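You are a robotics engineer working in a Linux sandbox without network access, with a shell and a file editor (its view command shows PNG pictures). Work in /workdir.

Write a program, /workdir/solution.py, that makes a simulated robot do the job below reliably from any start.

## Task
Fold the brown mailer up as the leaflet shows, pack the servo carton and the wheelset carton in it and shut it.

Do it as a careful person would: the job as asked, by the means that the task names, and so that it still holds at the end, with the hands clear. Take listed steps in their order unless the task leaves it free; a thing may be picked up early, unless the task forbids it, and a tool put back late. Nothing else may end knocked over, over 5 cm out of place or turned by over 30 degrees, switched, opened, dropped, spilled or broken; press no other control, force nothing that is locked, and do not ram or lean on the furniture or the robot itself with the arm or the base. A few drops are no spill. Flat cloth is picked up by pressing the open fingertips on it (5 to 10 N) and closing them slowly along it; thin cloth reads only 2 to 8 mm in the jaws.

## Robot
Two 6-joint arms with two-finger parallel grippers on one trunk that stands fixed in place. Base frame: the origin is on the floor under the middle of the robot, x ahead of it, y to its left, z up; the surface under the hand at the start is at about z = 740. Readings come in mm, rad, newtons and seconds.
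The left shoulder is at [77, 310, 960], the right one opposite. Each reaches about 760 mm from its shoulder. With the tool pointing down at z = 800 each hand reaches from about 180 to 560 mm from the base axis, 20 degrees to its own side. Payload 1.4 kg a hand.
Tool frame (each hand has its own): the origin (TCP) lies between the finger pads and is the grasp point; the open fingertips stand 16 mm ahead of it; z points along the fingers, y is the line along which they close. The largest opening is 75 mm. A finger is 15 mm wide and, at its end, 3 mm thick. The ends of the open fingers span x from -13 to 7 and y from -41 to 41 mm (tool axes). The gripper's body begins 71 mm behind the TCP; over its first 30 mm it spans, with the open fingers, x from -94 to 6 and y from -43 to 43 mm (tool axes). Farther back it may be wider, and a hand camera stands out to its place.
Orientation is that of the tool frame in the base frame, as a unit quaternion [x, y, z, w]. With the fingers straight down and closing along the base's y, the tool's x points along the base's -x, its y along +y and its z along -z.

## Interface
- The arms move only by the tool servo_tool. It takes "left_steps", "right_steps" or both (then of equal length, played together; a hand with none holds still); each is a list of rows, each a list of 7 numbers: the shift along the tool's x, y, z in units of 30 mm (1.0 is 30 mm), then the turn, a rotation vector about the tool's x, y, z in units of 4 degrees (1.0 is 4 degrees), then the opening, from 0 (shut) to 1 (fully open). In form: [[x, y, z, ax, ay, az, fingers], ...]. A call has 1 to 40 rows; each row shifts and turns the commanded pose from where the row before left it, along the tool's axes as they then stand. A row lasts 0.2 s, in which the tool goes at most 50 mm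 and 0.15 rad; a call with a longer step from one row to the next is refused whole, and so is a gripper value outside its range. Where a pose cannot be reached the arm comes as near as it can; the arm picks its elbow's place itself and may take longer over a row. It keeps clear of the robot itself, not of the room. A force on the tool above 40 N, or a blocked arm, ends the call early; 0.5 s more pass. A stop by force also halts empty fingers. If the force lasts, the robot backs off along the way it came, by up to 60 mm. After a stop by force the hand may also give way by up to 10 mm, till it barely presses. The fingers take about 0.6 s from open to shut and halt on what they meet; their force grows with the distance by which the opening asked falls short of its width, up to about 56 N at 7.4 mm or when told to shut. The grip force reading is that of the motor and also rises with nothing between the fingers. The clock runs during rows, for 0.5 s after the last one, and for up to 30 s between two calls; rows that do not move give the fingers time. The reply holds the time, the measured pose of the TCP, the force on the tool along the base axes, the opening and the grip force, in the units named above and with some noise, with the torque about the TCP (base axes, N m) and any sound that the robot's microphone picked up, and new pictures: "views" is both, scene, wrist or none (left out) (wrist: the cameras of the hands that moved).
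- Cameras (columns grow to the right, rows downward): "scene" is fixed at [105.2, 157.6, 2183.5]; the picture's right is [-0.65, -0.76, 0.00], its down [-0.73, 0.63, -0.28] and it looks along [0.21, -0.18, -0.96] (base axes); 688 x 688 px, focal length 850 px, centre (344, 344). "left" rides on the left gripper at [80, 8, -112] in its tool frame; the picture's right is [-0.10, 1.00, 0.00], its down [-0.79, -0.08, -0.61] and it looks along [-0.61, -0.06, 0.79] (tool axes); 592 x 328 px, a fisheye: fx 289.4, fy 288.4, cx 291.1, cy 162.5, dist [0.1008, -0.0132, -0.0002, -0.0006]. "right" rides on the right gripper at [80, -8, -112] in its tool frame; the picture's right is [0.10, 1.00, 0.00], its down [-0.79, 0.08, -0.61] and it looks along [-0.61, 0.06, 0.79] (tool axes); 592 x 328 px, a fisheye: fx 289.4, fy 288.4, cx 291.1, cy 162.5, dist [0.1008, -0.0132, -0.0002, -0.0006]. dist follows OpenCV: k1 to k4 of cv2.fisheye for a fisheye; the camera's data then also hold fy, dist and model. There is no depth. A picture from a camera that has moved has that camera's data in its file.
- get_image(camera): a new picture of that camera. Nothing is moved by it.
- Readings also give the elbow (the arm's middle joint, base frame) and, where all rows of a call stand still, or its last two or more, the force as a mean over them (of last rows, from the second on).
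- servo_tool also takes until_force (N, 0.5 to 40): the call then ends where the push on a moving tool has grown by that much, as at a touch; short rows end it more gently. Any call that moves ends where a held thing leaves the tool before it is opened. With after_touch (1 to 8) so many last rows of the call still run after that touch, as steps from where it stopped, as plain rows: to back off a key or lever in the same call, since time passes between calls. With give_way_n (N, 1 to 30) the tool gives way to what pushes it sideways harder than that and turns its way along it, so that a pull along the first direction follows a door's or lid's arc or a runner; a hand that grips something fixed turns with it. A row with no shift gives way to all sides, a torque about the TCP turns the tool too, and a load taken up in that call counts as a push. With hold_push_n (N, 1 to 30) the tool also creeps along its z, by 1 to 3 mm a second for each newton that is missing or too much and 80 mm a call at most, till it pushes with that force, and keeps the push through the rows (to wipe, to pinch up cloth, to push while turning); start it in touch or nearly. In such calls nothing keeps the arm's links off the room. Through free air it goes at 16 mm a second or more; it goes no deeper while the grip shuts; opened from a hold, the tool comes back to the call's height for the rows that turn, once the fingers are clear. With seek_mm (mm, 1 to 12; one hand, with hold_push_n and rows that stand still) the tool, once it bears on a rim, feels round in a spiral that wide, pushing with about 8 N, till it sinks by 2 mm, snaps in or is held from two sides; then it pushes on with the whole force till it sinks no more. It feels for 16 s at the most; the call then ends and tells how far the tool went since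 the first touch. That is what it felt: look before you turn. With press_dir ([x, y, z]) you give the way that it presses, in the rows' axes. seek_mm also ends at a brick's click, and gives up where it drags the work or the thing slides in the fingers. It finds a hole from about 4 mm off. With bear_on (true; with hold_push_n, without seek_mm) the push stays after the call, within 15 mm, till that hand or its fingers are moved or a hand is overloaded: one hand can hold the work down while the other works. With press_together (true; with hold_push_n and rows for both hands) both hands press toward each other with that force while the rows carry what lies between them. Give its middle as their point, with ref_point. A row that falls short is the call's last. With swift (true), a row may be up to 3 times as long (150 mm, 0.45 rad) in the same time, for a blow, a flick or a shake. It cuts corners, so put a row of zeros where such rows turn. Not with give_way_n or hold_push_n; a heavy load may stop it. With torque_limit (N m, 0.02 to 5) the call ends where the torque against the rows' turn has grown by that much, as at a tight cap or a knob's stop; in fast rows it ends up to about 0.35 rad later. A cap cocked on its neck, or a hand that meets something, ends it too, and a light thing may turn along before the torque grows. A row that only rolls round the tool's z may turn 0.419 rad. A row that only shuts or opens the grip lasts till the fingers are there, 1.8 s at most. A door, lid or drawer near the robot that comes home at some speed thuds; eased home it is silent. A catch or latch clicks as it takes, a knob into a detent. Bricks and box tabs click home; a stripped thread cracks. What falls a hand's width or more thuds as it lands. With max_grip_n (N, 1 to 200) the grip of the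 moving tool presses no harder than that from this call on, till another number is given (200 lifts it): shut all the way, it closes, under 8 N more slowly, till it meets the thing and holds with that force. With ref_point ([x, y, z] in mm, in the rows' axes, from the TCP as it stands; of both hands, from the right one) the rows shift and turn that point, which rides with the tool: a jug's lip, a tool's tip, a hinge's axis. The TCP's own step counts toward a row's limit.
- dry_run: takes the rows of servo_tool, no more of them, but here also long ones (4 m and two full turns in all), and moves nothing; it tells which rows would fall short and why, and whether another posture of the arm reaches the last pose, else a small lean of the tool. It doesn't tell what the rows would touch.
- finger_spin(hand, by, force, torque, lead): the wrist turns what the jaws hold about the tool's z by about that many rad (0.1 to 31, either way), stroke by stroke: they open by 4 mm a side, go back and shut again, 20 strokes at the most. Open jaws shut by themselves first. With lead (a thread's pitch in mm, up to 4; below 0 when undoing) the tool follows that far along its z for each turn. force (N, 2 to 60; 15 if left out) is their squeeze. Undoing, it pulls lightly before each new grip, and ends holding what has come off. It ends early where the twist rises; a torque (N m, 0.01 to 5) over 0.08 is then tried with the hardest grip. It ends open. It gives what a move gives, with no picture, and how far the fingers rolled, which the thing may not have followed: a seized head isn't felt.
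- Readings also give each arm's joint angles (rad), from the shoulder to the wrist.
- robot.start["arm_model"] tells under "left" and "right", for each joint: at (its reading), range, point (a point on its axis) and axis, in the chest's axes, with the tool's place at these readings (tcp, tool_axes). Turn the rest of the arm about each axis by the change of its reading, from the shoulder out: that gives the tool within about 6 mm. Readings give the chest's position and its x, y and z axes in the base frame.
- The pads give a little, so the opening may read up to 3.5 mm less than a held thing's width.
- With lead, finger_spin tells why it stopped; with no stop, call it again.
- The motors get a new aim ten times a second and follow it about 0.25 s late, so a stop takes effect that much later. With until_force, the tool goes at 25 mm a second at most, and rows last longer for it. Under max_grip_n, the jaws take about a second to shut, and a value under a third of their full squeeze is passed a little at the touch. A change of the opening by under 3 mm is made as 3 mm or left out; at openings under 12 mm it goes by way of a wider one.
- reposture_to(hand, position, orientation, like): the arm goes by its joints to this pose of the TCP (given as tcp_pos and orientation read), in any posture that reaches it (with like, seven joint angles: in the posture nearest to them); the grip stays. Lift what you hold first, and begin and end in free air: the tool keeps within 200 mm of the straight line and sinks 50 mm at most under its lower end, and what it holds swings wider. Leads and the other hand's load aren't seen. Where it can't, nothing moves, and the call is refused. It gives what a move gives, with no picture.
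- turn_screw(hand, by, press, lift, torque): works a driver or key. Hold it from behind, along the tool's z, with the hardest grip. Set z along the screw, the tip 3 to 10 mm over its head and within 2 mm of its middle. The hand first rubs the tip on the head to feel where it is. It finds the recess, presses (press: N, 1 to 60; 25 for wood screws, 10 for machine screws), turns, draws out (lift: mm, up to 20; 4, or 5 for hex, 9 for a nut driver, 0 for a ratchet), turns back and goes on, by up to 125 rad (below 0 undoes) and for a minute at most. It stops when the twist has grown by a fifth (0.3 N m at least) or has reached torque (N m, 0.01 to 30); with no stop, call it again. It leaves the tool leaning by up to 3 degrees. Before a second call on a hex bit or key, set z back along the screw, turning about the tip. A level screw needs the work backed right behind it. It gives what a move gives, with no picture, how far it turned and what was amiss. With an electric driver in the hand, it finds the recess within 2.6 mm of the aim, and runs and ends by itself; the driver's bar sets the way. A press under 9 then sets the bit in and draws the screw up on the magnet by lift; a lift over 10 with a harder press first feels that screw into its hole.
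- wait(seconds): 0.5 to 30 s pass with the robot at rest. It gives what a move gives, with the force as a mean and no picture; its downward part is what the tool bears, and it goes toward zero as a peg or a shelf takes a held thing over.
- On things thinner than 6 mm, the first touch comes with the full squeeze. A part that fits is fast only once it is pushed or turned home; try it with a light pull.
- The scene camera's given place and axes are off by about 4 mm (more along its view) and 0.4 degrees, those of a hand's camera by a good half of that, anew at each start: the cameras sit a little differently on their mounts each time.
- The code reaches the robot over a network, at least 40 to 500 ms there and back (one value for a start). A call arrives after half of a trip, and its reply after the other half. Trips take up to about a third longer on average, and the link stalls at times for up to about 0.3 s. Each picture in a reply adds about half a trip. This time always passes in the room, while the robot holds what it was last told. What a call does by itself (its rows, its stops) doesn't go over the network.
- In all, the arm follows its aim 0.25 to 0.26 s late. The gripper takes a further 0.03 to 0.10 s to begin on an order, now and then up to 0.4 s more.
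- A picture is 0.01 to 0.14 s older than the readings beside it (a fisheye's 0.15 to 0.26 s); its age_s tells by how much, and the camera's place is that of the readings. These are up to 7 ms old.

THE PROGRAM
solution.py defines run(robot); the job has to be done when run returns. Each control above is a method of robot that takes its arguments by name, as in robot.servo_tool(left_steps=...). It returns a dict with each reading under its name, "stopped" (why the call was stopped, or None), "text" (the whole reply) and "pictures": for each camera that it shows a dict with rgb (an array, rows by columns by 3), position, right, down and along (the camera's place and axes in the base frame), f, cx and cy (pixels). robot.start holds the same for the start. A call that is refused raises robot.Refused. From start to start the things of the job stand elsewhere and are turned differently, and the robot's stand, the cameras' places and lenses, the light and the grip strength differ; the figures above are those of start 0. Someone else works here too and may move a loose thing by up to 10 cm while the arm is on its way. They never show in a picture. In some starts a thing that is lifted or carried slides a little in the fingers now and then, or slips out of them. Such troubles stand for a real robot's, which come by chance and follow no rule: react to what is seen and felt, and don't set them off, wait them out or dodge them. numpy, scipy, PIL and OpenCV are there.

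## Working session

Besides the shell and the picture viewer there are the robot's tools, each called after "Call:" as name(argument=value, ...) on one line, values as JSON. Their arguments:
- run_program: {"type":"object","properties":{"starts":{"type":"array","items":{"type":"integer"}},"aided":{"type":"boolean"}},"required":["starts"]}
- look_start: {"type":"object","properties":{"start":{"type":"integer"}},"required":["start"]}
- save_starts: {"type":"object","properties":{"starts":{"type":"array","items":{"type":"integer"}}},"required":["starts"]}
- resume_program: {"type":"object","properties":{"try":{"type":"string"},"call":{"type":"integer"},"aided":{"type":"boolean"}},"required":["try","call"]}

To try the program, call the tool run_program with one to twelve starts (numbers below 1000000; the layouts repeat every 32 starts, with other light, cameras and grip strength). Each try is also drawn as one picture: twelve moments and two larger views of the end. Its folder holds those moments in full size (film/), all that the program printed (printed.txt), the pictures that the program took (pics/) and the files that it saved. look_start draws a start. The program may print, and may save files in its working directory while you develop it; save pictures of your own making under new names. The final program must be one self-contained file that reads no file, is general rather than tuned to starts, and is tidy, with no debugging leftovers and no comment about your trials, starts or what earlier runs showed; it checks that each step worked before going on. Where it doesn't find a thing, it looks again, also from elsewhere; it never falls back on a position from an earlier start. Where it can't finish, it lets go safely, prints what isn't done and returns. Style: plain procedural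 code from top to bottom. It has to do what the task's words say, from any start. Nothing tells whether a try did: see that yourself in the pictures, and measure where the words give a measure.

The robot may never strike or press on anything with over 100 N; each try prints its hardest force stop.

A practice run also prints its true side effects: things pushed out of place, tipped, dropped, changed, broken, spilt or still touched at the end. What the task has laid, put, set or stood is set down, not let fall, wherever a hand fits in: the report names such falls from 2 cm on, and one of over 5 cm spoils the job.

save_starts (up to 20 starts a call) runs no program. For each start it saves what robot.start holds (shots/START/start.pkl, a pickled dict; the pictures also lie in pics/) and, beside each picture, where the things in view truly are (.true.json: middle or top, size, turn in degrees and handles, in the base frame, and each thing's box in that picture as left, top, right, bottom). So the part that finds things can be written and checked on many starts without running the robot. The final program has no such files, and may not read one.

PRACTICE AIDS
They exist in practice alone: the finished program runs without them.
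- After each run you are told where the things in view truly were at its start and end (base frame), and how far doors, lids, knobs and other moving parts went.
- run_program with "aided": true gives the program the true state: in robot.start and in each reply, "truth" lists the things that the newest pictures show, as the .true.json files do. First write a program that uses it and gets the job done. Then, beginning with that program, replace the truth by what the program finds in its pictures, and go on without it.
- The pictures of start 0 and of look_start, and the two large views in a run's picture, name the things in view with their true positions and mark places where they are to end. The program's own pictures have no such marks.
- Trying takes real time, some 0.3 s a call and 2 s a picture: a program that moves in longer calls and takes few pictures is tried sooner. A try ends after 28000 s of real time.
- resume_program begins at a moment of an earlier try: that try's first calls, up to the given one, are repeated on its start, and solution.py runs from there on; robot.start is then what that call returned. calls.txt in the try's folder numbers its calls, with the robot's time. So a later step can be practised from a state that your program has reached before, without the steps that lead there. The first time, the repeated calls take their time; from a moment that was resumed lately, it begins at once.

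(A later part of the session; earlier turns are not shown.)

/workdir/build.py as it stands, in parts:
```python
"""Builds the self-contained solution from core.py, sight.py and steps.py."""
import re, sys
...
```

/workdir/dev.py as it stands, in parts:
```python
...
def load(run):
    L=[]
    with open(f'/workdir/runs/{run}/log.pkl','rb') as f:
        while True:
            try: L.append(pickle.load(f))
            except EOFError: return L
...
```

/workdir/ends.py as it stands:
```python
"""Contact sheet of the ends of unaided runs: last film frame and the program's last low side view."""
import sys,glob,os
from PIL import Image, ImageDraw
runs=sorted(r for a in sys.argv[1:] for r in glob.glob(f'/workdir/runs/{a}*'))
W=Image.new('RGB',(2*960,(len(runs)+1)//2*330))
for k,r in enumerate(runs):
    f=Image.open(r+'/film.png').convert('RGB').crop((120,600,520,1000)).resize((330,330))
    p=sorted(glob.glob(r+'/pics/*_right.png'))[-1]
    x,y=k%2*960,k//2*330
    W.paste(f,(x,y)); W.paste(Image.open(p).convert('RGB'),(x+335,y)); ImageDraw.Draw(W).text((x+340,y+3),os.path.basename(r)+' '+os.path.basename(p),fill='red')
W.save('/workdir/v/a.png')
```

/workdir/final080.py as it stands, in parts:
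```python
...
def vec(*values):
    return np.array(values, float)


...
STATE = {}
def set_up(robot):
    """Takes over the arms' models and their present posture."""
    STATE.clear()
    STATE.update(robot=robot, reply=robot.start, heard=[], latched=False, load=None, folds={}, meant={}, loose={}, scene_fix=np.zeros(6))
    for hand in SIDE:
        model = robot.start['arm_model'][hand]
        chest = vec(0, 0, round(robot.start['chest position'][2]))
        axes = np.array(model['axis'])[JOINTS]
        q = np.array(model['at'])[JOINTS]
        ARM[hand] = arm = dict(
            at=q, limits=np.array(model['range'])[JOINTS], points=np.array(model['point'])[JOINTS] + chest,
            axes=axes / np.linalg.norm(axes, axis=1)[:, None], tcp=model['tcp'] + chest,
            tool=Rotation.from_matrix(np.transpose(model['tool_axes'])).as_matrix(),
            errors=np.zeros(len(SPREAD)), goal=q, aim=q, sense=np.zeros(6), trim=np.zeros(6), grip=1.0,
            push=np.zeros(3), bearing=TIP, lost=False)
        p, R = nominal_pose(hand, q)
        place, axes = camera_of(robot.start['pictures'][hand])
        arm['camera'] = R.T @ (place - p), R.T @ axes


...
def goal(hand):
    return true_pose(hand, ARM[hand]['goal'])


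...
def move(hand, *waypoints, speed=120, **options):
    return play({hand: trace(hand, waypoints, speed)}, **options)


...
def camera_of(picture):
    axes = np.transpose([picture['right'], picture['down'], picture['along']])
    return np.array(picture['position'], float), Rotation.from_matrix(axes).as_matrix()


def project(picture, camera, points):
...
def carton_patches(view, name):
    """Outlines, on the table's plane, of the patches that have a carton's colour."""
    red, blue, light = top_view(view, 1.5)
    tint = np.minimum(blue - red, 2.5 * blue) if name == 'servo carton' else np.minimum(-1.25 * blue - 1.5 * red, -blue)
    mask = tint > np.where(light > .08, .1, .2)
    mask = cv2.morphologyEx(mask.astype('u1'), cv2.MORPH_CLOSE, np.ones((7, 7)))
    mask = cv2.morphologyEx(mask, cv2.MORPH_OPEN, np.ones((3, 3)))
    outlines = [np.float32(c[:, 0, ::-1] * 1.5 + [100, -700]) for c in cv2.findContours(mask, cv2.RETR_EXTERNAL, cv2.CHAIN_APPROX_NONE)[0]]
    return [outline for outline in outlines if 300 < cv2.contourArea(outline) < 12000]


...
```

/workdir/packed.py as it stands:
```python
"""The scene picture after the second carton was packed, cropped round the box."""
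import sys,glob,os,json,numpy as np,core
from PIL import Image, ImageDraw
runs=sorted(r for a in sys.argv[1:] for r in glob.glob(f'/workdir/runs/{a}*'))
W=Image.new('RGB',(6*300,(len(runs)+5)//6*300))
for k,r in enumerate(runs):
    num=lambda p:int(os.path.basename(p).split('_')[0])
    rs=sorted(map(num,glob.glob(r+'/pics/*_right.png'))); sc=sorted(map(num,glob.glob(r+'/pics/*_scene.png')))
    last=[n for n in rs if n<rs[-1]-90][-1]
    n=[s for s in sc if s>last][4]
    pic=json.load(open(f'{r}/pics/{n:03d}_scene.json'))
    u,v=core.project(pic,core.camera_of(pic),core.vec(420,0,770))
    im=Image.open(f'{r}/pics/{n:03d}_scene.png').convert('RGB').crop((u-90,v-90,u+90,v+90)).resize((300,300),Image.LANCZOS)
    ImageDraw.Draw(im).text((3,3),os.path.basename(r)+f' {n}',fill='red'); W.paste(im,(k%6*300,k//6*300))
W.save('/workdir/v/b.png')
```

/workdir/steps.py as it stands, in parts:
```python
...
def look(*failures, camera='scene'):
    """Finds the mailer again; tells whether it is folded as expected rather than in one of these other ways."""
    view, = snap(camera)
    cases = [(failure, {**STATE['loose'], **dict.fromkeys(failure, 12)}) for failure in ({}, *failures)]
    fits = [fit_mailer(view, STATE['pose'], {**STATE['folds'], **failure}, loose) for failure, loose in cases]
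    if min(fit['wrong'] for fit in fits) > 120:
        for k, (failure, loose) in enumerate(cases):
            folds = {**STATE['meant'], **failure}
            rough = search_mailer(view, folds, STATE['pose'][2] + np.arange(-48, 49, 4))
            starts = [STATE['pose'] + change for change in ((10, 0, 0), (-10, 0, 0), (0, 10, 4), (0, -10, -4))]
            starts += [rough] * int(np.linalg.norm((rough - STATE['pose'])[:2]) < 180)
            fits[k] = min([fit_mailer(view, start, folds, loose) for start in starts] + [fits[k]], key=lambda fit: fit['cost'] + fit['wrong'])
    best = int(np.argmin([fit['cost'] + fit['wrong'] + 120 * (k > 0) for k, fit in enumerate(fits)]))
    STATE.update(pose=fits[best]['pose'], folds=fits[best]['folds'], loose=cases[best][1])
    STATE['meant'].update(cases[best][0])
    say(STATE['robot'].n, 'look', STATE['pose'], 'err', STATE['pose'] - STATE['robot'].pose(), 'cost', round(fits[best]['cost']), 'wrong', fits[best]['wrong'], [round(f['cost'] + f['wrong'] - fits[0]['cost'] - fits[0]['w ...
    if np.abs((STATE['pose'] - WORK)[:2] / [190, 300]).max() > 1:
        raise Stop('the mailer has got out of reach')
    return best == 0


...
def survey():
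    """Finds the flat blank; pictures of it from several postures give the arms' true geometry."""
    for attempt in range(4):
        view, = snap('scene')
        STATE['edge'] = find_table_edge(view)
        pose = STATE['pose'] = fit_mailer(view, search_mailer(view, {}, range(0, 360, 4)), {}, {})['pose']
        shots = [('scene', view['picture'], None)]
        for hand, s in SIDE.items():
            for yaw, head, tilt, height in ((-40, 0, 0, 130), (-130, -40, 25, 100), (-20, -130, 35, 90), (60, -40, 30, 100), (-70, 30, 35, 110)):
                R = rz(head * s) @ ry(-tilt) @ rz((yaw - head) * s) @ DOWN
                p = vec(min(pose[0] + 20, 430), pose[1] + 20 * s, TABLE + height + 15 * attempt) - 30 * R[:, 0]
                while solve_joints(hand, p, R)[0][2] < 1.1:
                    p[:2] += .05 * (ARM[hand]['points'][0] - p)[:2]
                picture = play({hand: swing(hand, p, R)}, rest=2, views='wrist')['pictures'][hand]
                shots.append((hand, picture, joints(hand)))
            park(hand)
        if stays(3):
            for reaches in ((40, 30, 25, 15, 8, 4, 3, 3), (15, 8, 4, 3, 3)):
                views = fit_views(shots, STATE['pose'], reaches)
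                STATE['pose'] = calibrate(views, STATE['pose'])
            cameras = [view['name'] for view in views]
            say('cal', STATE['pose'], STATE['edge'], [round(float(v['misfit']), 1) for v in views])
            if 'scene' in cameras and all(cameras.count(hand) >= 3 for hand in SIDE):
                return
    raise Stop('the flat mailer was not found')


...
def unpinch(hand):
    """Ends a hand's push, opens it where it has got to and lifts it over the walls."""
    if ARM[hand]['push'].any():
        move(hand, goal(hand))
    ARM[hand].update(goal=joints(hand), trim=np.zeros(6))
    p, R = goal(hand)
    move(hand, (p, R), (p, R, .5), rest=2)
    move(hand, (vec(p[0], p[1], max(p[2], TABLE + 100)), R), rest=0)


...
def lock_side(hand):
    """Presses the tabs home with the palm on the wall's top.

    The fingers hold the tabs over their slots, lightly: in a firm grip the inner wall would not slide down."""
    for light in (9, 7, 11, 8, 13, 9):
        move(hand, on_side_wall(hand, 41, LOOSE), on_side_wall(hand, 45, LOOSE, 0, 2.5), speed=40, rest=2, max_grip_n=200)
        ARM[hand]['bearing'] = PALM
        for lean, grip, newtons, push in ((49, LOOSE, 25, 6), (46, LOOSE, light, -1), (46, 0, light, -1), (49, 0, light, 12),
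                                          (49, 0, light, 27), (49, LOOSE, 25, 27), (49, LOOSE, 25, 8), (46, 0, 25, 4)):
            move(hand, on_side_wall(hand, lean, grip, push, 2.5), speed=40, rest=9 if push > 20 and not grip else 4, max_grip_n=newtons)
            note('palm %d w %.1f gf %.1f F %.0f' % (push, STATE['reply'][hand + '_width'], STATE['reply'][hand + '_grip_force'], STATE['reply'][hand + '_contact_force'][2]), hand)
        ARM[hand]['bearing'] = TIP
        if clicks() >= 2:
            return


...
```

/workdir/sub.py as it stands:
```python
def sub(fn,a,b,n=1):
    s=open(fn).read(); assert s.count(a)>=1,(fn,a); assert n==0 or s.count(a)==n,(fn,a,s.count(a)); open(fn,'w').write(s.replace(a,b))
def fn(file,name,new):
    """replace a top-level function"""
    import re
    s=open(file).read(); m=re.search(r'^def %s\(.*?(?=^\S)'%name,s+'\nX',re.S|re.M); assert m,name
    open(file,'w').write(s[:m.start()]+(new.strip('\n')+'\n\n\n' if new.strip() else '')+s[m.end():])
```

```bash
cd /workdir && python3 - <<'E'
from sub import *
sub('core.py', "    STATE.update(robot=robot, reply=robot.start, heard=[], latched=False, load=None, folds={}, meant={}, loose={}, scene_fix=np.zeros(6))",
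"    STATE.update(robot=robot, reply=robot.start, heard=[], latched=False, load=None, folds={}, meant={}, loose={},\n                 scene_fix=np.zeros(6))")
sub('sight.py', "    outlines = [np.float32(c[:, 0, ::-1] * 1.5 + [100, -700]) for c in cv2.findContours(mask, cv2.RETR_EXTERNAL, cv2.CHAIN_APPROX_NONE)[0]]",
"    contours = cv2.findContours(mask, cv2.RETR_EXTERNAL, cv2.CHAIN_APPROX_NONE)[0]\n    outlines = [np.float32(contour[:, 0, ::-1] * 1.5 + [100, -700]) for contour in contours]")
sub('steps.py', "+ [fits[k]], key=lambda fit:", "+ [fits[k]],\n                          key=lambda fit:")
sub('steps.py', "(-20, -130, 35, 90), (60, -40, 30, 100)", "(-20, -130, 35, 90),\n                                            (60, -40, 30, 100)")
sub('steps.py', "speed=40, rest=9 if push > 20 and not grip else 4, max_grip_n=newtons)", "speed=40, rest=9 if push > 20 and not grip else 4,\n                 max_grip_n=newtons)")
E
python3 build.py && python3 -c "import solution" && cp solution.py final080.py && awk 'length>135{print NR": "$0}' solution.py; sed -n 1,30p solution.py; sed -n 1255,1400p solution.py
```

```text
1568:             move(hand, goal(hand), (goal(hand)[0] + [0, 0, 8], goal(hand)[1], .95), (goal(hand)[0] + [-10, 0, 70], goal(hand)[1]), speed=50)
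"""Folds the brown mailer, packs the servo carton and the wheelset carton in it and shuts it.

Lengths are in mm; angles are in degrees, but those of the joints in rad."""
import re

import cv2
import numpy as np
from scipy.ndimage import map_coordinates
from scipy.optimize import least_squares
from scipy.spatial.transform import Rotation

# ---------------------------------------------------------------- geometry

TABLE = 740.0
CARD = 3.0
SIDE = {'left': 1, 'right': -1}
OTHER = {'left': 'right', 'right': 'left'}
DOWN = np.diag([-1.0, 1.0, -1.0])
EYE = np.eye(3)


class Stop(Exception):
    """The job cannot go on."""


def vec(*values):
    return np.array(values, float)


def turn(v):
    for spot in (None, (280, 430), (300, 250), (420, 300), (200, 330)):
        if spot:
            play({hand: swing(hand, vec(spot[0], spot[1] * s, 1020), DOWN, 1) for hand, s in SIDE.items()}, rest=2)
        found = find_carton(name, snap('scene')) or find_carton(name, snap(*SIDE))
        if found:
            return found
    raise Stop(f'the {name} is nowhere to be seen')


def over_carton(hand, pose, leans, height):
    """A waypoint across a carton's width: the one that suits the arm best and keeps its camera off the robot."""
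    def strain(R):
        q, miss = solve_joints(hand, p, R)
        nearest = p[0] + min(R[0] @ corner for corner in ((106, 0, -130), (-96, 0, -110)))
        return miss + abs(q[5]) + abs(q[3]) + max(195 - nearest, 0) / 5

    p = vec(pose[0], pose[1], TABLE + height)
    return p, min((rz(pose[2] + half) @ ry(-lean) @ DOWN for half in (0, 180) for lean in leans), key=strain)


def holds(hand, size):
    """Whether the fingers are as far apart as the carton is wide."""
    return abs(STATE['reply'][hand + '_width'] - size[1] + 1) < 5


def take(name, leans, found=None):
    """Picks a carton up where a close look shows it; gives the hand and the carton's size as it lies, or None."""
    for attempt in range(5):
        pose, size = found or locate(name)
        hand = 'left' if pose[1] > 0 else 'right'
        p, R = over_carton(hand, pose, leans, size[2] - 12)
        play({hand: swing(hand, p + [0, 0, 50] - 25 * R[:, 2] + 25 * R[:, 0] * [1, 1, 0], R, 1)}, rest=2)
        found = find_carton(name, snap(hand)) or attempt % 2 and (pose, size)
        if found and np.linalg.norm((found[0] - pose)[:2]) < 25 and abs(wrap(found[0][2] - pose[2], 180)) < 20:
            p, R = vec(*found[0][:2], p[2]), rz(wrap(found[0][2] - pose[2], 180)) @ R
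            move(hand, (p + [0, 0, 30], R), (p, R), speed=100, rest=0)
            if tip(hand)[2] < p[2] + 6:
                settle(hand, within=2, tries=1)
                grasp(hand, (p, R, 0), 10)
            if holds(hand, size):
                move(hand, (p + [0, 0, 25], R), speed=60, rest=0)
            if holds(hand, size):
                STATE['load'] = hand, size
                return hand, size
            move(hand, (*goal(hand), 1), (p + [0, 0, 90], R), rest=0)
            break
        if not found or found[0][1] * SIDE[hand] <= 0:
            park(hand)
    park(hand)
    return None


def lower(hand, p, R):
    """Lowers the carton, unless it has slipped out; tells whether nothing as high as a wall was in its way."""
    if not holds(*STATE['load']):
        return True
    move(hand, (p + [0, 0, 12], R), speed=100, rest=0)
    return not move(hand, (p - [0, 0, 2], R), speed=30)['stopped'] and tip(hand)[2] < p[2] + 28


def leave(hand, size):
    """Lets go of the lowered carton; tells whether it was still in the hand."""
    (p, R), kept = goal(hand), holds(hand, size)
    STATE['load'] = None
    move(hand, (p, R, (size[1] + 9) / 75), rest=2)
    move(hand, (p + [0, 0, 97], R), speed=100, rest=0)
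    return kept


def put_aside(hand, size):
    """Sets the lifted carton down beyond the sweep of the blank's flaps; gives how it then lies, or None."""
    R, s = goal(hand)[1], SIDE[hand]
    spot = vec(400, s * max(400, s * STATE['pose'][1] + 345), 0)
    there, axes = vec(*spot[:2], TABLE + size[2] - 12), rz(-np.degrees(np.arctan2(-R[0, 1], R[1, 1]))) @ R
    move(hand, (there + [0, 0, 25], axes), rest=0)
    lower(hand, there, axes)
    kept = leave(hand, size)
    park(hand)
    return (spot, size) if kept else None


def set_aside(name):
    """Takes a carton out of the way; gives how it then lies."""
    for _ in range(6):
        taken = take(name, (20, 0))
        lying = taken and put_aside(*taken)
        if lying:
            return lying
    raise Stop(f'the {name} does not stay in the fingers')


def shows_inside(name, camera):
    """Whether a new picture shows a carton's top within the box's walls."""
    (view,), (origin, axes) = snap(camera), frame(STATE['pose'])
    eye = view['camera'][0]
    share = 1 - (CARD + CARTONS[name][2]) / (eye[2] - TABLE)
    middles = [(eye[:2] + (patch.mean(0) - eye[:2]) * share - origin[:2]) @ axes[:2, :2] for patch in carton_patches(view, name)]
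    return any(abs(ahead) < 54 and abs(out) < 80 for ahead, out in middles)


def is_packed(name, hand):
    """Looks into the box from above and, failing that, with the hand's camera."""
    look()
    if shows_inside(name, 'scene'):
        return True
    play({hand: swing(hand, *way(hand, (-32, 75, 170), (0, 0, 90), 1)[:3])}, rest=3)
    inside = shows_inside(name, hand)
    park(hand)
    return inside


def lay_in(hand, size):
    """Lowers the lifted carton into its half of the box; tells whether it got there."""
    for _ in range(3):
        square_up(OTHER[hand])
        there, axes = way(hand, (3, 27, CARD + size[2] - 12), (0, 32, 0))[:2]
        route = [(at(hand, 0, 230, 35), axes), (at(hand, 0, 150, 95), axes), (there + [0, 0, 85], axes)]
        move(hand, *route, rest=0)
        settle(hand, within=2, tries=1)
        if stays((10, 10, 6)) and lower(hand, there, axes) and stays((12, 12, 8)):
            return True
        move(hand, route[2], (vec(400, 320 * SIDE[hand], TABLE + 95), axes), (vec(400, 400 * SIDE[hand], TABLE + 35), axes))
    return False


def pack(name, lying):
    """Packs a carton that has been set aside."""
    for _ in range(4):
        taken = take(name, (32,), lying)
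        if taken and lay_in(*taken):
            hand = taken[0]
            leave(*taken)
            aside(hand)
            park(hand)
            if is_packed(name, hand):
                return
        elif taken:
            put_aside(*taken)
        if abs((locate(name)[0] - STATE['pose'])[:2] @ rz(STATE['pose'][2])[:2, :2] / [60, 95]).max() < 1:
            return
        lying = set_aside(name)
    raise Stop(f'the {name} is not in the box')


# ---------------------------------------------------------------- lid
```

```bash
cd /workdir && python3 - <<'E'
from sub import *
sub('steps.py', "            move(hand, goal(hand), (goal(hand)[0] + [0, 0, 8], goal(hand)[1], .95), (goal(hand)[0] + [-10, 0, 70], goal(hand)[1]), speed=50)",
"            p, R = goal(hand)\n            move(hand, (p, R), (p + [0, 0, 8], R, .95), (p + [-10, 0, 70], R), speed=50)")
E
python3 build.py && python3 -c "import solution" && cp solution.py final080.py && for n in core sight steps; do cp $n.py ${n}080.py; done
```

```text
(no output)
```

Call:
run_program(starts=[4011,4031])

```text
start 4011: the program ran to its end; ended at 1113 s after 584 calls; force stops 0; side effects: none; picture: runs/080_start4011/film.png
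truly, at the start (base frame, mm): brown mailer middle [433.0, -39.0, 741.0], turned -14.0 degrees; servo carton middle [476.0, 360.0, 750.0], turned 80.0 degrees; brown mailer inside top [434.0, -35.0, 743.0], turned -14.0 degrees; wheelset carton middle [469.0, -250.0, 749.0], turned -152.0 degrees; brown mailer left lid wing middle [379.0, 152.0, 741.0], turned to 0.0 degrees (shut 90.0, open 0.0); brown mailer left back ear middle [349.0, 70.0, 741.0], turned to 0.0 degrees (shut 90.0, open 0.0); brown mailer left inner wall middle [247.0, 9.0, 741.0], turned to -0.0 degrees (shut 90.0, open 0.0); brown mailer left wall top middle [282.0, 0.0, 741.0], turned to -0.0 degrees (shut 90.0, open 0.0); brown mailer left outer wall middle [316.0, -9.0, 741.0], turned to -0.0 degrees (shut 90.0, open 0.0); brown mailer lid middle [476.0, 127.0, 741.0], turned to -0.0 degrees (shut 90.0, open 0.0); brown mailer back wall middle [455.0, 45.0, 741.0], turned to -0.0 degrees (shut 90.0, open 0.0); brown mailer tuck flap middle [497.0, 205.0, 741.0], turned to -0.0 degrees (shut 90.0, open 0.0); brown mailer left front ear middle [307.0, -94.0, 741.0], turned to -0.0 degrees (shut 90.0, open 0.0); brown mailer right lid wing middle [574.0, 102.0, 741.0], turned to 0.0 degrees (shut 90.0, open 0.0); brown mailer right back ear middle [560.0, 16.0, 741.0], turned to 0.0 degrees (shut 90.0, open 0.0); brown mailer front wall middle [412.0, -123.0, 741.0], turned to 0.0 degrees (shut 90.0, open 0.0)
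truly, at the end (base frame, mm): brown mailer middle [415.0, -6.0, 741.0], turned -93.0 degrees; servo carton middle [411.0, 20.0, 753.0], turned -3.0 degrees
truly, parts that move: brown mailer left lid wing turns from 90 (shut) to 0 (open) degrees: 0 at the start, 0 to 161.5 on the way, 95 at the end; brown mailer left back ear turns from 90 (shut) to 0 (open) degrees: 0 at the start, -1.4 to 152.7 on the way, 89.5 at the end; brown mailer left inner wall turns from 90 (shut) to 0 (open) degrees: -0 at the start, -0 to 121.8 on the way, 91.3 at the end; brown mailer left wall top turns from 90 (shut) to 0 (open) degrees: -0 at the start, -0 to 89.2 on the way, 88 at the end; brown mailer left outer wall turns from 90 (shut) to 0 (open) degrees: -0 at the start, -0.6 to 90.4 on the way, 89.6 at the end; brown mailer lid turns from 90 (shut) to 0 (open) degrees: -0 at the start, -10.4 to 91.5 on the way, 91.5 at the end; brown mailer back wall turns from 90 (shut) to 0 (open) degrees: -0 at the start, -0 to 135.3 on the way, 91 at the end; brown mailer tuck flap turns from 90 (shut) to 0 (open) degrees: -0 at the start, -0.8 to 118.4 on the way, 88.1 at the end
Done: the mailer is folded, packed and shut.

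start 4031: the program ran to its end; ended at 1154 s after 587 calls; force stops 0; side effects: none; picture: runs/080_start4031/film.png
truly, at the start (base frame, mm): brown mailer middle [401.0, 11.0, 741.0], turned -60.0 degrees; servo carton middle [390.0, 382.0, 750.0], turned -119.0 degrees; brown mailer inside top [404.0, 13.0, 743.0], turned -60.0 degrees; wheelset carton middle [397.0, -264.0, 749.0], turned -150.0 degrees; brown mailer right front ear middle [382.0, -126.0, 741.0], turned to -0.0 degrees (shut 90.0, open 0.0); brown mailer front wall middle [326.0, -33.0, 741.0], turned to 0.0 degrees (shut 90.0, open 0.0); brown mailer right outer wall middle [462.0, -94.0, 741.0], turned to -0.0 degrees (shut 90.0, open 0.0); brown mailer right wall top middle [480.0, -125.0, 741.0], turned to 0.0 degrees (shut 90.0, open 0.0); brown mailer right inner wall middle [497.0, -155.0, 741.0], turned to 0.0 degrees (shut 90.0, open 0.0); brown mailer left front ear middle [272.0, 62.0, 741.0], turned to -0.0 degrees (shut 90.0, open 0.0); brown mailer right back ear middle [529.0, -40.0, 741.0], turned to 0.0 degrees (shut 90.0, open 0.0); brown mailer left outer wall middle [340.0, 115.0, 741.0], turned to -0.0 degrees (shut 90.0, open 0.0); brown mailer back wall middle [476.0, 54.0, 741.0], turned to -0.0 degrees (shut 90.0, open 0.0); brown mailer left wall top middle [322.0, 146.0, 741.0], turned to 0.0 degrees (shut 90.0, open 0.0); brown mailer left back ear middle [420.0, 148.0, 741.0], turned to 0.0 degrees (shut 90.0, open 0.0); brown mailer left inner wall middle [304.0, 177.0, 741.0], turned to 0.0 degrees (shut 90.0, open 0.0)
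truly, at the end (base frame, mm): brown mailer middle [430.0, 5.0, 741.0], turned -91.0 degrees; servo carton middle [430.0, 30.0, 753.0], turned 180.0 degrees
truly, parts that move: brown mailer right front ear turns from 90 (shut) to 0 (open) degrees: -0 at the start, -5 to 153.4 on the way, 89.5 at the end; brown mailer front wall turns from 90 (shut) to 0 (open) degrees: 0 at the start, -0.1 to 137.4 on the way, 89.2 at the end; brown mailer right outer wall turns from 90 (shut) to 0 (open) degrees: -0 at the start, -0 to 90.4 on the way, 89.6 at the end; brown mailer right wall top turns from 90 (shut) to 0 (open) degrees: 0 at the start, -0.2 to 99 on the way, 87.8 at the end; brown mailer right inner wall turns from 90 (shut) to 0 (open) degrees: 0 at the start, 0 to 110.4 on the way, 91.6 at the end; brown mailer left front ear turns from 90 (shut) to 0 (open) degrees: -0 at the start, -5 to 150.7 on the way, 89.5 at the end; brown mailer right back ear turns from 90 (shut) to 0 (open) degrees: 0 at the start, -5.2 to 167 on the way, 89.5 at the end; brown mailer left outer wall turns from 90 (shut) to 0 (open) degrees: -0 at the start, -0 to 90.4 on the way, 89.6 at the end
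Done: the mailer is folded, packed and shut.
```

```bash
cd /workdir && cmp solution.py final080.py && python3 packed.py 080 && python3 ends.py 080 && python3 -c "
from PIL import Image
a=Image.open('v/a.png'); b=Image.open('v/b.png'); W=Image.new('RGB',(1920,a.height+b.height)); W.paste(a,(0,0)); W.paste(b,(0,a.height)); W.save('v/c.png')"; for r in runs/080*; do echo $r $(ls $r/pics/*_left.png $r/pics/*_right.png | xargs -n1 basename | sort | tail -n +13 | tr '\n' ' '); done
```

```text
runs/080_start4011 028_left.png 045_right.png 053_right.png 437_left.png 456_right.png 619_right.png 621_right.png
runs/080_start4031 028_left.png 045_right.png 412_left.png 431_left.png 436_left.png 448_left.png 467_right.png 623_right.png 625_right.png
```

View /workdir/v/c.png

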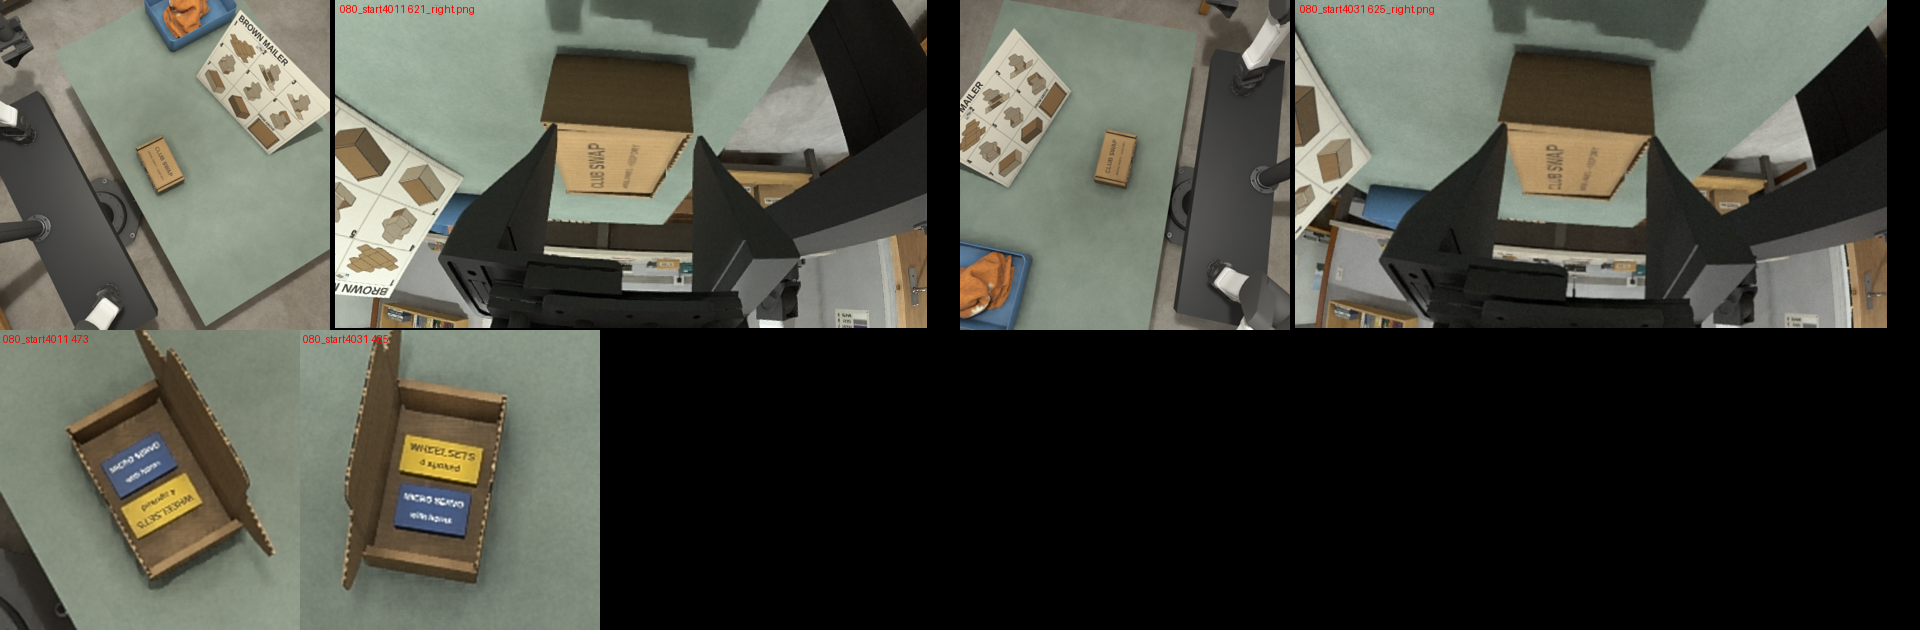

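Call:
run_program(starts=[5024,5027,5031,5032,5036,5042])

```text
start 5024: the program ran to its end; ended at 1063 s after 525 calls; force stops 0; side effects: none; picture: runs/081_start5024/film.png
truly, at the start (base frame, mm): brown mailer middle [372.0, -31.0, 741.0], turned -121.0 degrees; servo carton middle [417.0, 243.0, 750.0], turned 26.0 degrees; brown mailer inside top [376.0, -33.0, 743.0], turned -121.0 degrees; wheelset carton middle [402.0, -308.0, 749.0], turned 2.0 degrees; brown mailer right wall top middle [291.0, -166.0, 741.0], turned to 0.0 degrees (shut 90.0, open 0.0); brown mailer right inner wall middle [273.0, -196.0, 741.0], turned to 0.0 degrees (shut 90.0, open 0.0); brown mailer right outer wall middle [310.0, -135.0, 741.0], turned to -0.0 degrees (shut 90.0, open 0.0); brown mailer right front ear middle [243.0, -81.0, 741.0], turned to -0.0 degrees (shut 90.0, open 0.0); brown mailer right back ear middle [389.0, -168.0, 741.0], turned to 0.0 degrees (shut 90.0, open 0.0); brown mailer right lid wing middle [467.0, -206.0, 741.0], turned to 0.0 degrees (shut 90.0, open 0.0); brown mailer front wall middle [298.0, 13.0, 741.0], turned to 0.0 degrees (shut 90.0, open 0.0); brown mailer back wall middle [446.0, -76.0, 741.0], turned to -0.0 degrees (shut 90.0, open 0.0); brown mailer lid middle [519.0, -120.0, 741.0], turned to -0.0 degrees (shut 90.0, open 0.0); brown mailer left outer wall middle [434.0, 73.0, 741.0], turned to -0.0 degrees (shut 90.0, open 0.0); brown mailer left front ear middle [355.0, 106.0, 741.0], turned to -0.0 degrees (shut 90.0, open 0.0); brown mailer left back ear middle [501.0, 18.0, 741.0], turned to 0.0 degrees (shut 90.0, open 0.0)
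truly, at the end (base frame, mm): brown mailer middle [422.0, 0.0, 741.0], turned -89.0 degrees; servo carton middle [423.0, 26.0, 753.0], turned 1.0 degrees
truly, parts that move: brown mailer right wall top turns from 90 (shut) to 0 (open) degrees: 0 at the start, 0 to 88.1 on the way, 86.8 at the end; brown mailer right inner wall turns from 90 (shut) to 0 (open) degrees: 0 at the start, 0 to 111.6 on the way, 92.6 at the end; brown mailer right outer wall turns from 90 (shut) to 0 (open) degrees: -0 at the start, -0 to 90.4 on the way, 89.6 at the end; brown mailer right front ear turns from 90 (shut) to 0 (open) degrees: -0 at the start, -6.5 to 151.2 on the way, 89.5 at the end; brown mailer right back ear turns from 90 (shut) to 0 (open) degrees: 0 at the start, -0.9 to 154.2 on the way, 89.5 at the end; brown mailer right lid wing turns from 90 (shut) to 0 (open) degrees: 0 at the start, 0 to 156.7 on the way, 92.3 at the end; brown mailer front wall turns from 90 (shut) to 0 (open) degrees: 0 at the start, 0 to 138.1 on the way, 89.3 at the end; brown mailer back wall turns from 90 (shut) to 0 (open) degrees: -0 at the start, -0 to 138.3 on the way, 91 at the end
Done: the mailer is folded, packed and shut.

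start 5027: the program ran to its end; ended at 1184 s after 594 calls; force stops 0; side effects: none; picture: runs/081_start5027/film.png
truly, at the start (base frame, mm): brown mailer middle [495.0, 23.0, 741.0], turned -131.0 degrees; servo carton middle [496.0, 303.0, 750.0], turned -28.0 degrees; brown mailer inside top [498.0, 20.0, 743.0], turned -131.0 degrees; wheelset carton middle [497.0, -322.0, 749.0], turned -42.0 degrees; brown mailer left front ear middle [502.0, 161.0, 741.0], turned to -0.0 degrees (shut 90.0, open 0.0); brown mailer right inner wall middle [369.0, -122.0, 741.0], turned to 0.0 degrees (shut 90.0, open 0.0)
truly, at the end (base frame, mm): brown mailer middle [353.0, 171.0, 741.0], turned -105.0 degrees; servo carton middle [358.0, 187.0, 753.0], turned -16.0 degrees; brown mailer inside top [357.0, 170.0, 743.0], turned -105.0 degrees; brown mailer left wall top middle [375.0, 253.0, 807.0], turned to 90.3 degrees (shut 90.0, open 0.0); brown mailer left outer wall middle [375.0, 257.0, 774.0], turned to 89.6 degrees (shut 90.0, open 0.0); brown mailer left inner wall middle [374.0, 250.0, 775.0], turned to 89.1 degrees (shut 90.0, open 0.0); brown mailer left lid wing middle [373.0, 243.0, 780.0], turned to 95.6 degrees (shut 90.0, open 0.0); brown mailer front wall middle [300.0, 185.0, 774.0], turned to 89.3 degrees (shut 90.0, open 0.0); brown mailer tuck flap middle [303.0, 184.0, 773.0], turned to 88.2 degrees (shut 90.0, open 0.0); brown mailer lid middle [353.0, 171.0, 804.0], turned to 91.4 degrees (shut 90.0, open 0.0)
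truly, parts that move: brown mailer left front ear turns from 90 (shut) to 0 (open) degrees: -0 at the start, -7.1 to 150.7 on the way, 89.5 at the end; brown mailer right inner wall turns from 90 (shut) to 0 (open) degrees: 0 at the start, 0 to 111.4 on the way, 92.2 at the end; brown mailer front wall turns from 90 (shut) to 0 (open) degrees: 0 at the start, -0.1 to 138.4 on the way, 89.3 at the end; brown mailer right front ear turns from 90 (shut) to 0 (open) degrees: -0 at the start, -7.1 to 149.5 on the way, 89.5 at the end; brown mailer right outer wall turns from 90 (shut) to 0 (open) degrees: -0 at the start, -0 to 90.4 on the way, 89.6 at the end; brown mailer right wall top turns from 90 (shut) to 0 (open) degrees: 0 at the start, 0 to 88.5 on the way, 87.1 at the end; brown mailer left outer wall turns from 90 (shut) to 0 (open) degrees: -0 at the start, -0 to 90.4 on the way, 89.6 at the end; brown mailer back wall turns from 90 (shut) to 0 (open) degrees: -0 at the start, -0 to 138.3 on the way, 91 at the end
Done: the mailer is folded, packed and shut.

start 5031: the program ran to its end; ended at 1251 s after 592 calls; force stops 0; side effects: none; picture: runs/081_start5031/film.png
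truly, at the start (base frame, mm): brown mailer middle [481.0, -68.0, 741.0], turned -136.0 degrees; servo carton middle [471.0, 208.0, 750.0], turned 70.0 degrees; brown mailer inside top [484.0, -71.0, 743.0], turned -136.0 degrees; wheelset carton middle [485.0, -438.0, 749.0], turned 83.0 degrees; brown mailer right inner wall middle [343.0, -201.0, 741.0], turned to 0.0 degrees (shut 90.0, open 0.0)
truly, at the end (base frame, mm): brown mailer middle [430.0, -5.0, 741.0], turned -93.0 degrees; servo carton middle [430.0, 23.0, 753.0], turned -3.0 degrees; brown mailer inside top [434.0, -5.0, 743.0], turned -93.0 degrees; wheelset carton middle [429.0, -33.0, 752.0], turned 176.0 degrees
truly, parts that move: brown mailer right inner wall turns from 90 (shut) to 0 (open) degrees: 0 at the start, 0 to 114.9 on the way, 91.7 at the end; brown mailer front wall turns from 90 (shut) to 0 (open) degrees: 0 at the start, -0.1 to 136.4 on the way, 89.8 at the end; brown mailer right front ear turns from 90 (shut) to 0 (open) degrees: -0 at the start, -3.5 to 151.7 on the way, 89.5 at the end; brown mailer left front ear turns from 90 (shut) to 0 (open) degrees: -0 at the start, -3.5 to 145.9 on the way, 89.5 at the end; brown mailer right outer wall turns from 90 (shut) to 0 (open) degrees: -0 at the start, -1 to 90.4 on the way, 89.6 at the end; brown mailer right wall top turns from 90 (shut) to 0 (open) degrees: 0 at the start, 0 to 89 on the way, 87.7 at the end; brown mailer left outer wall turns from 90 (shut) to 0 (open) degrees: -0 at the start, -0.1 to 90.4 on the way, 89.6 at the end; brown mailer left wall top turns from 90 (shut) to 0 (open) degrees: 0 at the start, -1.4 to 98.6 on the way, 89.1 at the end
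Stopped, because the tuck flap does not stay bent. Not done: the lid is not shut.

start 5032: the program ran to its end; ended at 1148 s after 599 calls; force stops 0; side effects: none; picture: runs/081_start5032/film.png
truly, at the start (base frame, mm): brown mailer middle [328.0, 41.0, 741.0], turned -109.0 degrees; servo carton middle [371.0, 369.0, 750.0], turned 50.0 degrees; brown mailer inside top [332.0, 40.0, 743.0], turned -109.0 degrees; wheelset carton middle [352.0, -263.0, 749.0], turned 20.0 degrees; brown mailer left outer wall middle [368.0, 155.0, 741.0], turned to -0.0 degrees (shut 90.0, open 0.0); brown mailer left wall top middle [380.0, 189.0, 741.0], turned to 0.0 degrees (shut 90.0, open 0.0); brown mailer right wall top middle [276.0, -107.0, 741.0], turned to 0.0 degrees (shut 90.0, open 0.0); brown mailer right outer wall middle [288.0, -73.0, 741.0], turned to -0.0 degrees (shut 90.0, open 0.0); brown mailer right inner wall middle [264.0, -140.0, 741.0], turned to 0.0 degrees (shut 90.0, open 0.0); brown mailer right back ear middle [372.0, -90.0, 741.0], turned to 0.0 degrees (shut 90.0, open 0.0); brown mailer left inner wall middle [391.0, 222.0, 741.0], turned to 0.0 degrees (shut 90.0, open 0.0); brown mailer left front ear middle [283.0, 172.0, 741.0], turned to -0.0 degrees (shut 90.0, open 0.0); brown mailer left back ear middle [444.0, 116.0, 741.0], turned to 0.0 degrees (shut 90.0, open 0.0); brown mailer right front ear middle [212.0, -34.0, 741.0], turned to -0.0 degrees (shut 90.0, open 0.0); brown mailer right lid wing middle [456.0, -111.0, 741.0], turned to 0.0 degrees (shut 90.0, open 0.0); brown mailer front wall middle [246.0, 69.0, 741.0], turned to 0.0 degrees (shut 90.0, open 0.0)
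truly, at the end (base frame, mm): brown mailer middle [405.0, 7.0, 741.0], turned -90.0 degrees; servo carton middle [404.0, 31.0, 753.0], turned 1.0 degrees
truly, parts that move: brown mailer left outer wall turns from 90 (shut) to 0 (open) degrees: -0 at the start, -0 to 90.5 on the way, 89.6 at the end; brown mailer left wall top turns from 90 (shut) to 0 (open) degrees: 0 at the start, -0.2 to 94.9 on the way, 93.8 at the end; brown mailer right wall top turns from 90 (shut) to 0 (open) degrees: 0 at the start, 0 to 86.6 on the way, 85.2 at the end; brown mailer right outer wall turns from 90 (shut) to 0 (open) degrees: -0 at the start, -0 to 90.4 on the way, 89.6 at the end; brown mailer right inner wall turns from 90 (shut) to 0 (open) degrees: 0 at the start, 0 to 126.5 on the way, 94.2 at the end; brown mailer right back ear turns from 90 (shut) to 0 (open) degrees: 0 at the start, -0.9 to 156.9 on the way, 89.5 at the end; brown mailer left inner wall turns from 90 (shut) to 0 (open) degrees: 0 at the start, 0 to 136.4 on the way, 85.6 at the end; brown mailer left front ear turns from 90 (shut) to 0 (open) degrees: -0 at the start, -9.4 to 157.2 on the way, 89.5 at the end
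Done: the mailer is folded, packed and shut.

start 5036: the program ran to its end; ended at 980 s after 542 calls; force stops 0; side effects: none; picture: runs/081_start5036/film.png
truly, at the start (base frame, mm): brown mailer middle [447.0, -134.0, 741.0], turned -71.0 degrees; servo carton middle [408.0, 255.0, 750.0], turned 43.0 degrees; brown mailer inside top [451.0, -133.0, 743.0], turned -71.0 degrees; wheelset carton middle [438.0, -392.0, 749.0], turned 144.0 degrees; brown mailer left inner wall middle [385.0, 48.0, 741.0], turned to 0.0 degrees (shut 90.0, open 0.0); brown mailer left wall top middle [396.0, 14.0, 741.0], turned to 0.0 degrees (shut 90.0, open 0.0); brown mailer left front ear middle [331.0, -59.0, 741.0], turned to -0.0 degrees (shut 90.0, open 0.0); brown mailer right front ear middle [401.0, -265.0, 741.0], turned to -0.0 degrees (shut 90.0, open 0.0); brown mailer left outer wall middle [408.0, -20.0, 741.0], turned to -0.0 degrees (shut 90.0, open 0.0); brown mailer front wall middle [365.0, -162.0, 741.0], turned to 0.0 degrees (shut 90.0, open 0.0); brown mailer right outer wall middle [486.0, -249.0, 741.0], turned to -0.0 degrees (shut 90.0, open 0.0); brown mailer right wall top middle [497.0, -283.0, 741.0], turned to 0.0 degrees (shut 90.0, open 0.0); brown mailer left back ear middle [492.0, -4.0, 741.0], turned to 0.0 degrees (shut 90.0, open 0.0); brown mailer right inner wall middle [509.0, -316.0, 741.0], turned to 0.0 degrees (shut 90.0, open 0.0); brown mailer right back ear middle [562.0, -210.0, 741.0], turned to 0.0 degrees (shut 90.0, open 0.0); brown mailer back wall middle [529.0, -106.0, 741.0], turned to -0.0 degrees (shut 90.0, open 0.0)
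truly, at the end (base frame, mm): brown mailer middle [419.0, -2.0, 741.0], turned -91.0 degrees; servo carton middle [412.0, 25.0, 753.0], turned -1.0 degrees
truly, parts that move: brown mailer left inner wall turns from 90 (shut) to 0 (open) degrees: 0 at the start, 0 to 111.9 on the way, 91.6 at the end; brown mailer left wall top turns from 90 (shut) to 0 (open) degrees: 0 at the start, 0 to 89.1 on the way, 87.8 at the end; brown mailer left front ear turns from 90 (shut) to 0 (open) degrees: -0 at the start, -5 to 150.5 on the way, 89.5 at the end; brown mailer right front ear turns from 90 (shut) to 0 (open) degrees: -0 at the start, -5 to 152.6 on the way, 89.5 at the end; brown mailer left outer wall turns from 90 (shut) to 0 (open) degrees: -0 at the start, -0 to 90.4 on the way, 89.6 at the end; brown mailer front wall turns from 90 (shut) to 0 (open) degrees: 0 at the start, 0 to 137.3 on the way, 89.3 at the end; brown mailer right outer wall turns from 90 (shut) to 0 (open) degrees: -0 at the start, -0 to 90.4 on the way, 89.6 at the end; brown mailer right wall top turns from 90 (shut) to 0 (open) degrees: 0 at the start, -0.2 to 98.8 on the way, 89.4 at the end
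Done: the mailer is folded, packed and shut.

start 5042: the program ran to its end; ended at 1103 s after 556 calls; force stops 0; side effects: none; picture: runs/081_start5042/film.png
truly, at the start (base frame, mm): brown mailer middle [473.0, -92.0, 741.0], turned -16.0 degrees; servo carton middle [474.0, 339.0, 750.0], turned -72.0 degrees; brown mailer inside top [475.0, -88.0, 743.0], turned -16.0 degrees; wheelset carton middle [429.0, -286.0, 749.0], turned -13.0 degrees; brown mailer left lid wing middle [423.0, 100.0, 741.0], turned to 0.0 degrees (shut 90.0, open 0.0); brown mailer left back ear middle [392.0, 19.0, 741.0], turned to 0.0 degrees (shut 90.0, open 0.0); brown mailer left inner wall middle [289.0, -40.0, 741.0], turned to -0.0 degrees (shut 90.0, open 0.0); brown mailer left wall top middle [323.0, -49.0, 741.0], turned to -0.0 degrees (shut 90.0, open 0.0); brown mailer left outer wall middle [357.0, -59.0, 741.0], turned to -0.0 degrees (shut 90.0, open 0.0); brown mailer lid middle [520.0, 73.0, 741.0], turned to -0.0 degrees (shut 90.0, open 0.0); brown mailer tuck flap middle [542.0, 151.0, 741.0], turned to -0.0 degrees (shut 90.0, open 0.0); brown mailer back wall middle [497.0, -9.0, 741.0], turned to -0.0 degrees (shut 90.0, open 0.0); brown mailer left front ear middle [346.0, -144.0, 741.0], turned to -0.0 degrees (shut 90.0, open 0.0); brown mailer right lid wing middle [617.0, 45.0, 741.0], turned to 0.0 degrees (shut 90.0, open 0.0); brown mailer front wall middle [450.0, -175.0, 741.0], turned to 0.0 degrees (shut 90.0, open 0.0); brown mailer right back ear middle [601.0, -40.0, 741.0], turned to 0.0 degrees (shut 90.0, open 0.0)
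truly, at the end (base frame, mm): brown mailer middle [423.0, -5.0, 741.0], turned -90.0 degrees; servo carton middle [417.0, 23.0, 753.0], turned 1.0 degrees
truly, parts that move: brown mailer left lid wing turns from 90 (shut) to 0 (open) degrees: 0 at the start, 0 to 160 on the way, 94.3 at the end; brown mailer left back ear turns from 90 (shut) to 0 (open) degrees: 0 at the start, -0.9 to 150.1 on the way, 89.5 at the end; brown mailer left inner wall turns from 90 (shut) to 0 (open) degrees: -0 at the start, -0 to 123.8 on the way, 87.8 at the end; brown mailer left wall top turns from 90 (shut) to 0 (open) degrees: -0 at the start, -0 to 93 on the way, 91.6 at the end; brown mailer left outer wall turns from 90 (shut) to 0 (open) degrees: -0 at the start, -0 to 90.5 on the way, 89.6 at the end; brown mailer lid turns from 90 (shut) to 0 (open) degrees: -0 at the start, -9.8 to 91.5 on the way, 91.5 at the end; brown mailer tuck flap turns from 90 (shut) to 0 (open) degrees: -0 at the start, -0 to 119.2 on the way, 88.1 at the end; brown mailer back wall turns from 90 (shut) to 0 (open) degrees: -0 at the start, -0 to 138.3 on the way, 91 at the end
Done: the mailer is folded, packed and shut.
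```

```bash
cd /workdir && cat > strip.py <<'E'
"""python3 strip.py run first last [half] : the program's own pictures of an unaided run, scene ones cropped round the box."""
import sys,glob,os,json,numpy as np,core
from PIL import Image, ImageDraw
r='/workdir/runs/'+sys.argv[1]; a,b=int(sys.argv[2]),int(sys.argv[3]); half=int(sys.argv[4]) if sys.argv[4:] else 130
ps=[p for p in sorted(glob.glob(r+'/pics/*.png')) if a<=int(os.path.basename(p).split('_')[0])<=b]
S=320; W=Image.new('RGB',(6*S,(len(ps)+5)//6*S))
for k,p in enumerate(ps):
    im=Image.open(p).convert('RGB')
    if 'scene' in p:
        pic=json.load(open(p[:-4]+'.json')) if os.path.exists(p[:-4]+'.json') else json.load(open(r+'/pics/000_scene.json'))
        u,v=core.project(pic,core.camera_of(pic),core.vec(420,0,790))
        im=im.crop((u-half,v-half,u+half,v+half)).resize((S,S),Image.LANCZOS)
    else: im.thumbnail((S,S))
    ImageDraw.Draw(im).text((3,3),os.path.basename(p),fill='red'); W.paste(im,(k%6*S,k//6*S))
W.save(sys.argv[5] if sys.argv[5:] else '/workdir/v/a.png')
E
python3 strip.py 081_start5031 440 640 110 v/a.png; python3 strip.py 081_start5027 500 640 170 v/b.png
```

```text
(no output)
```

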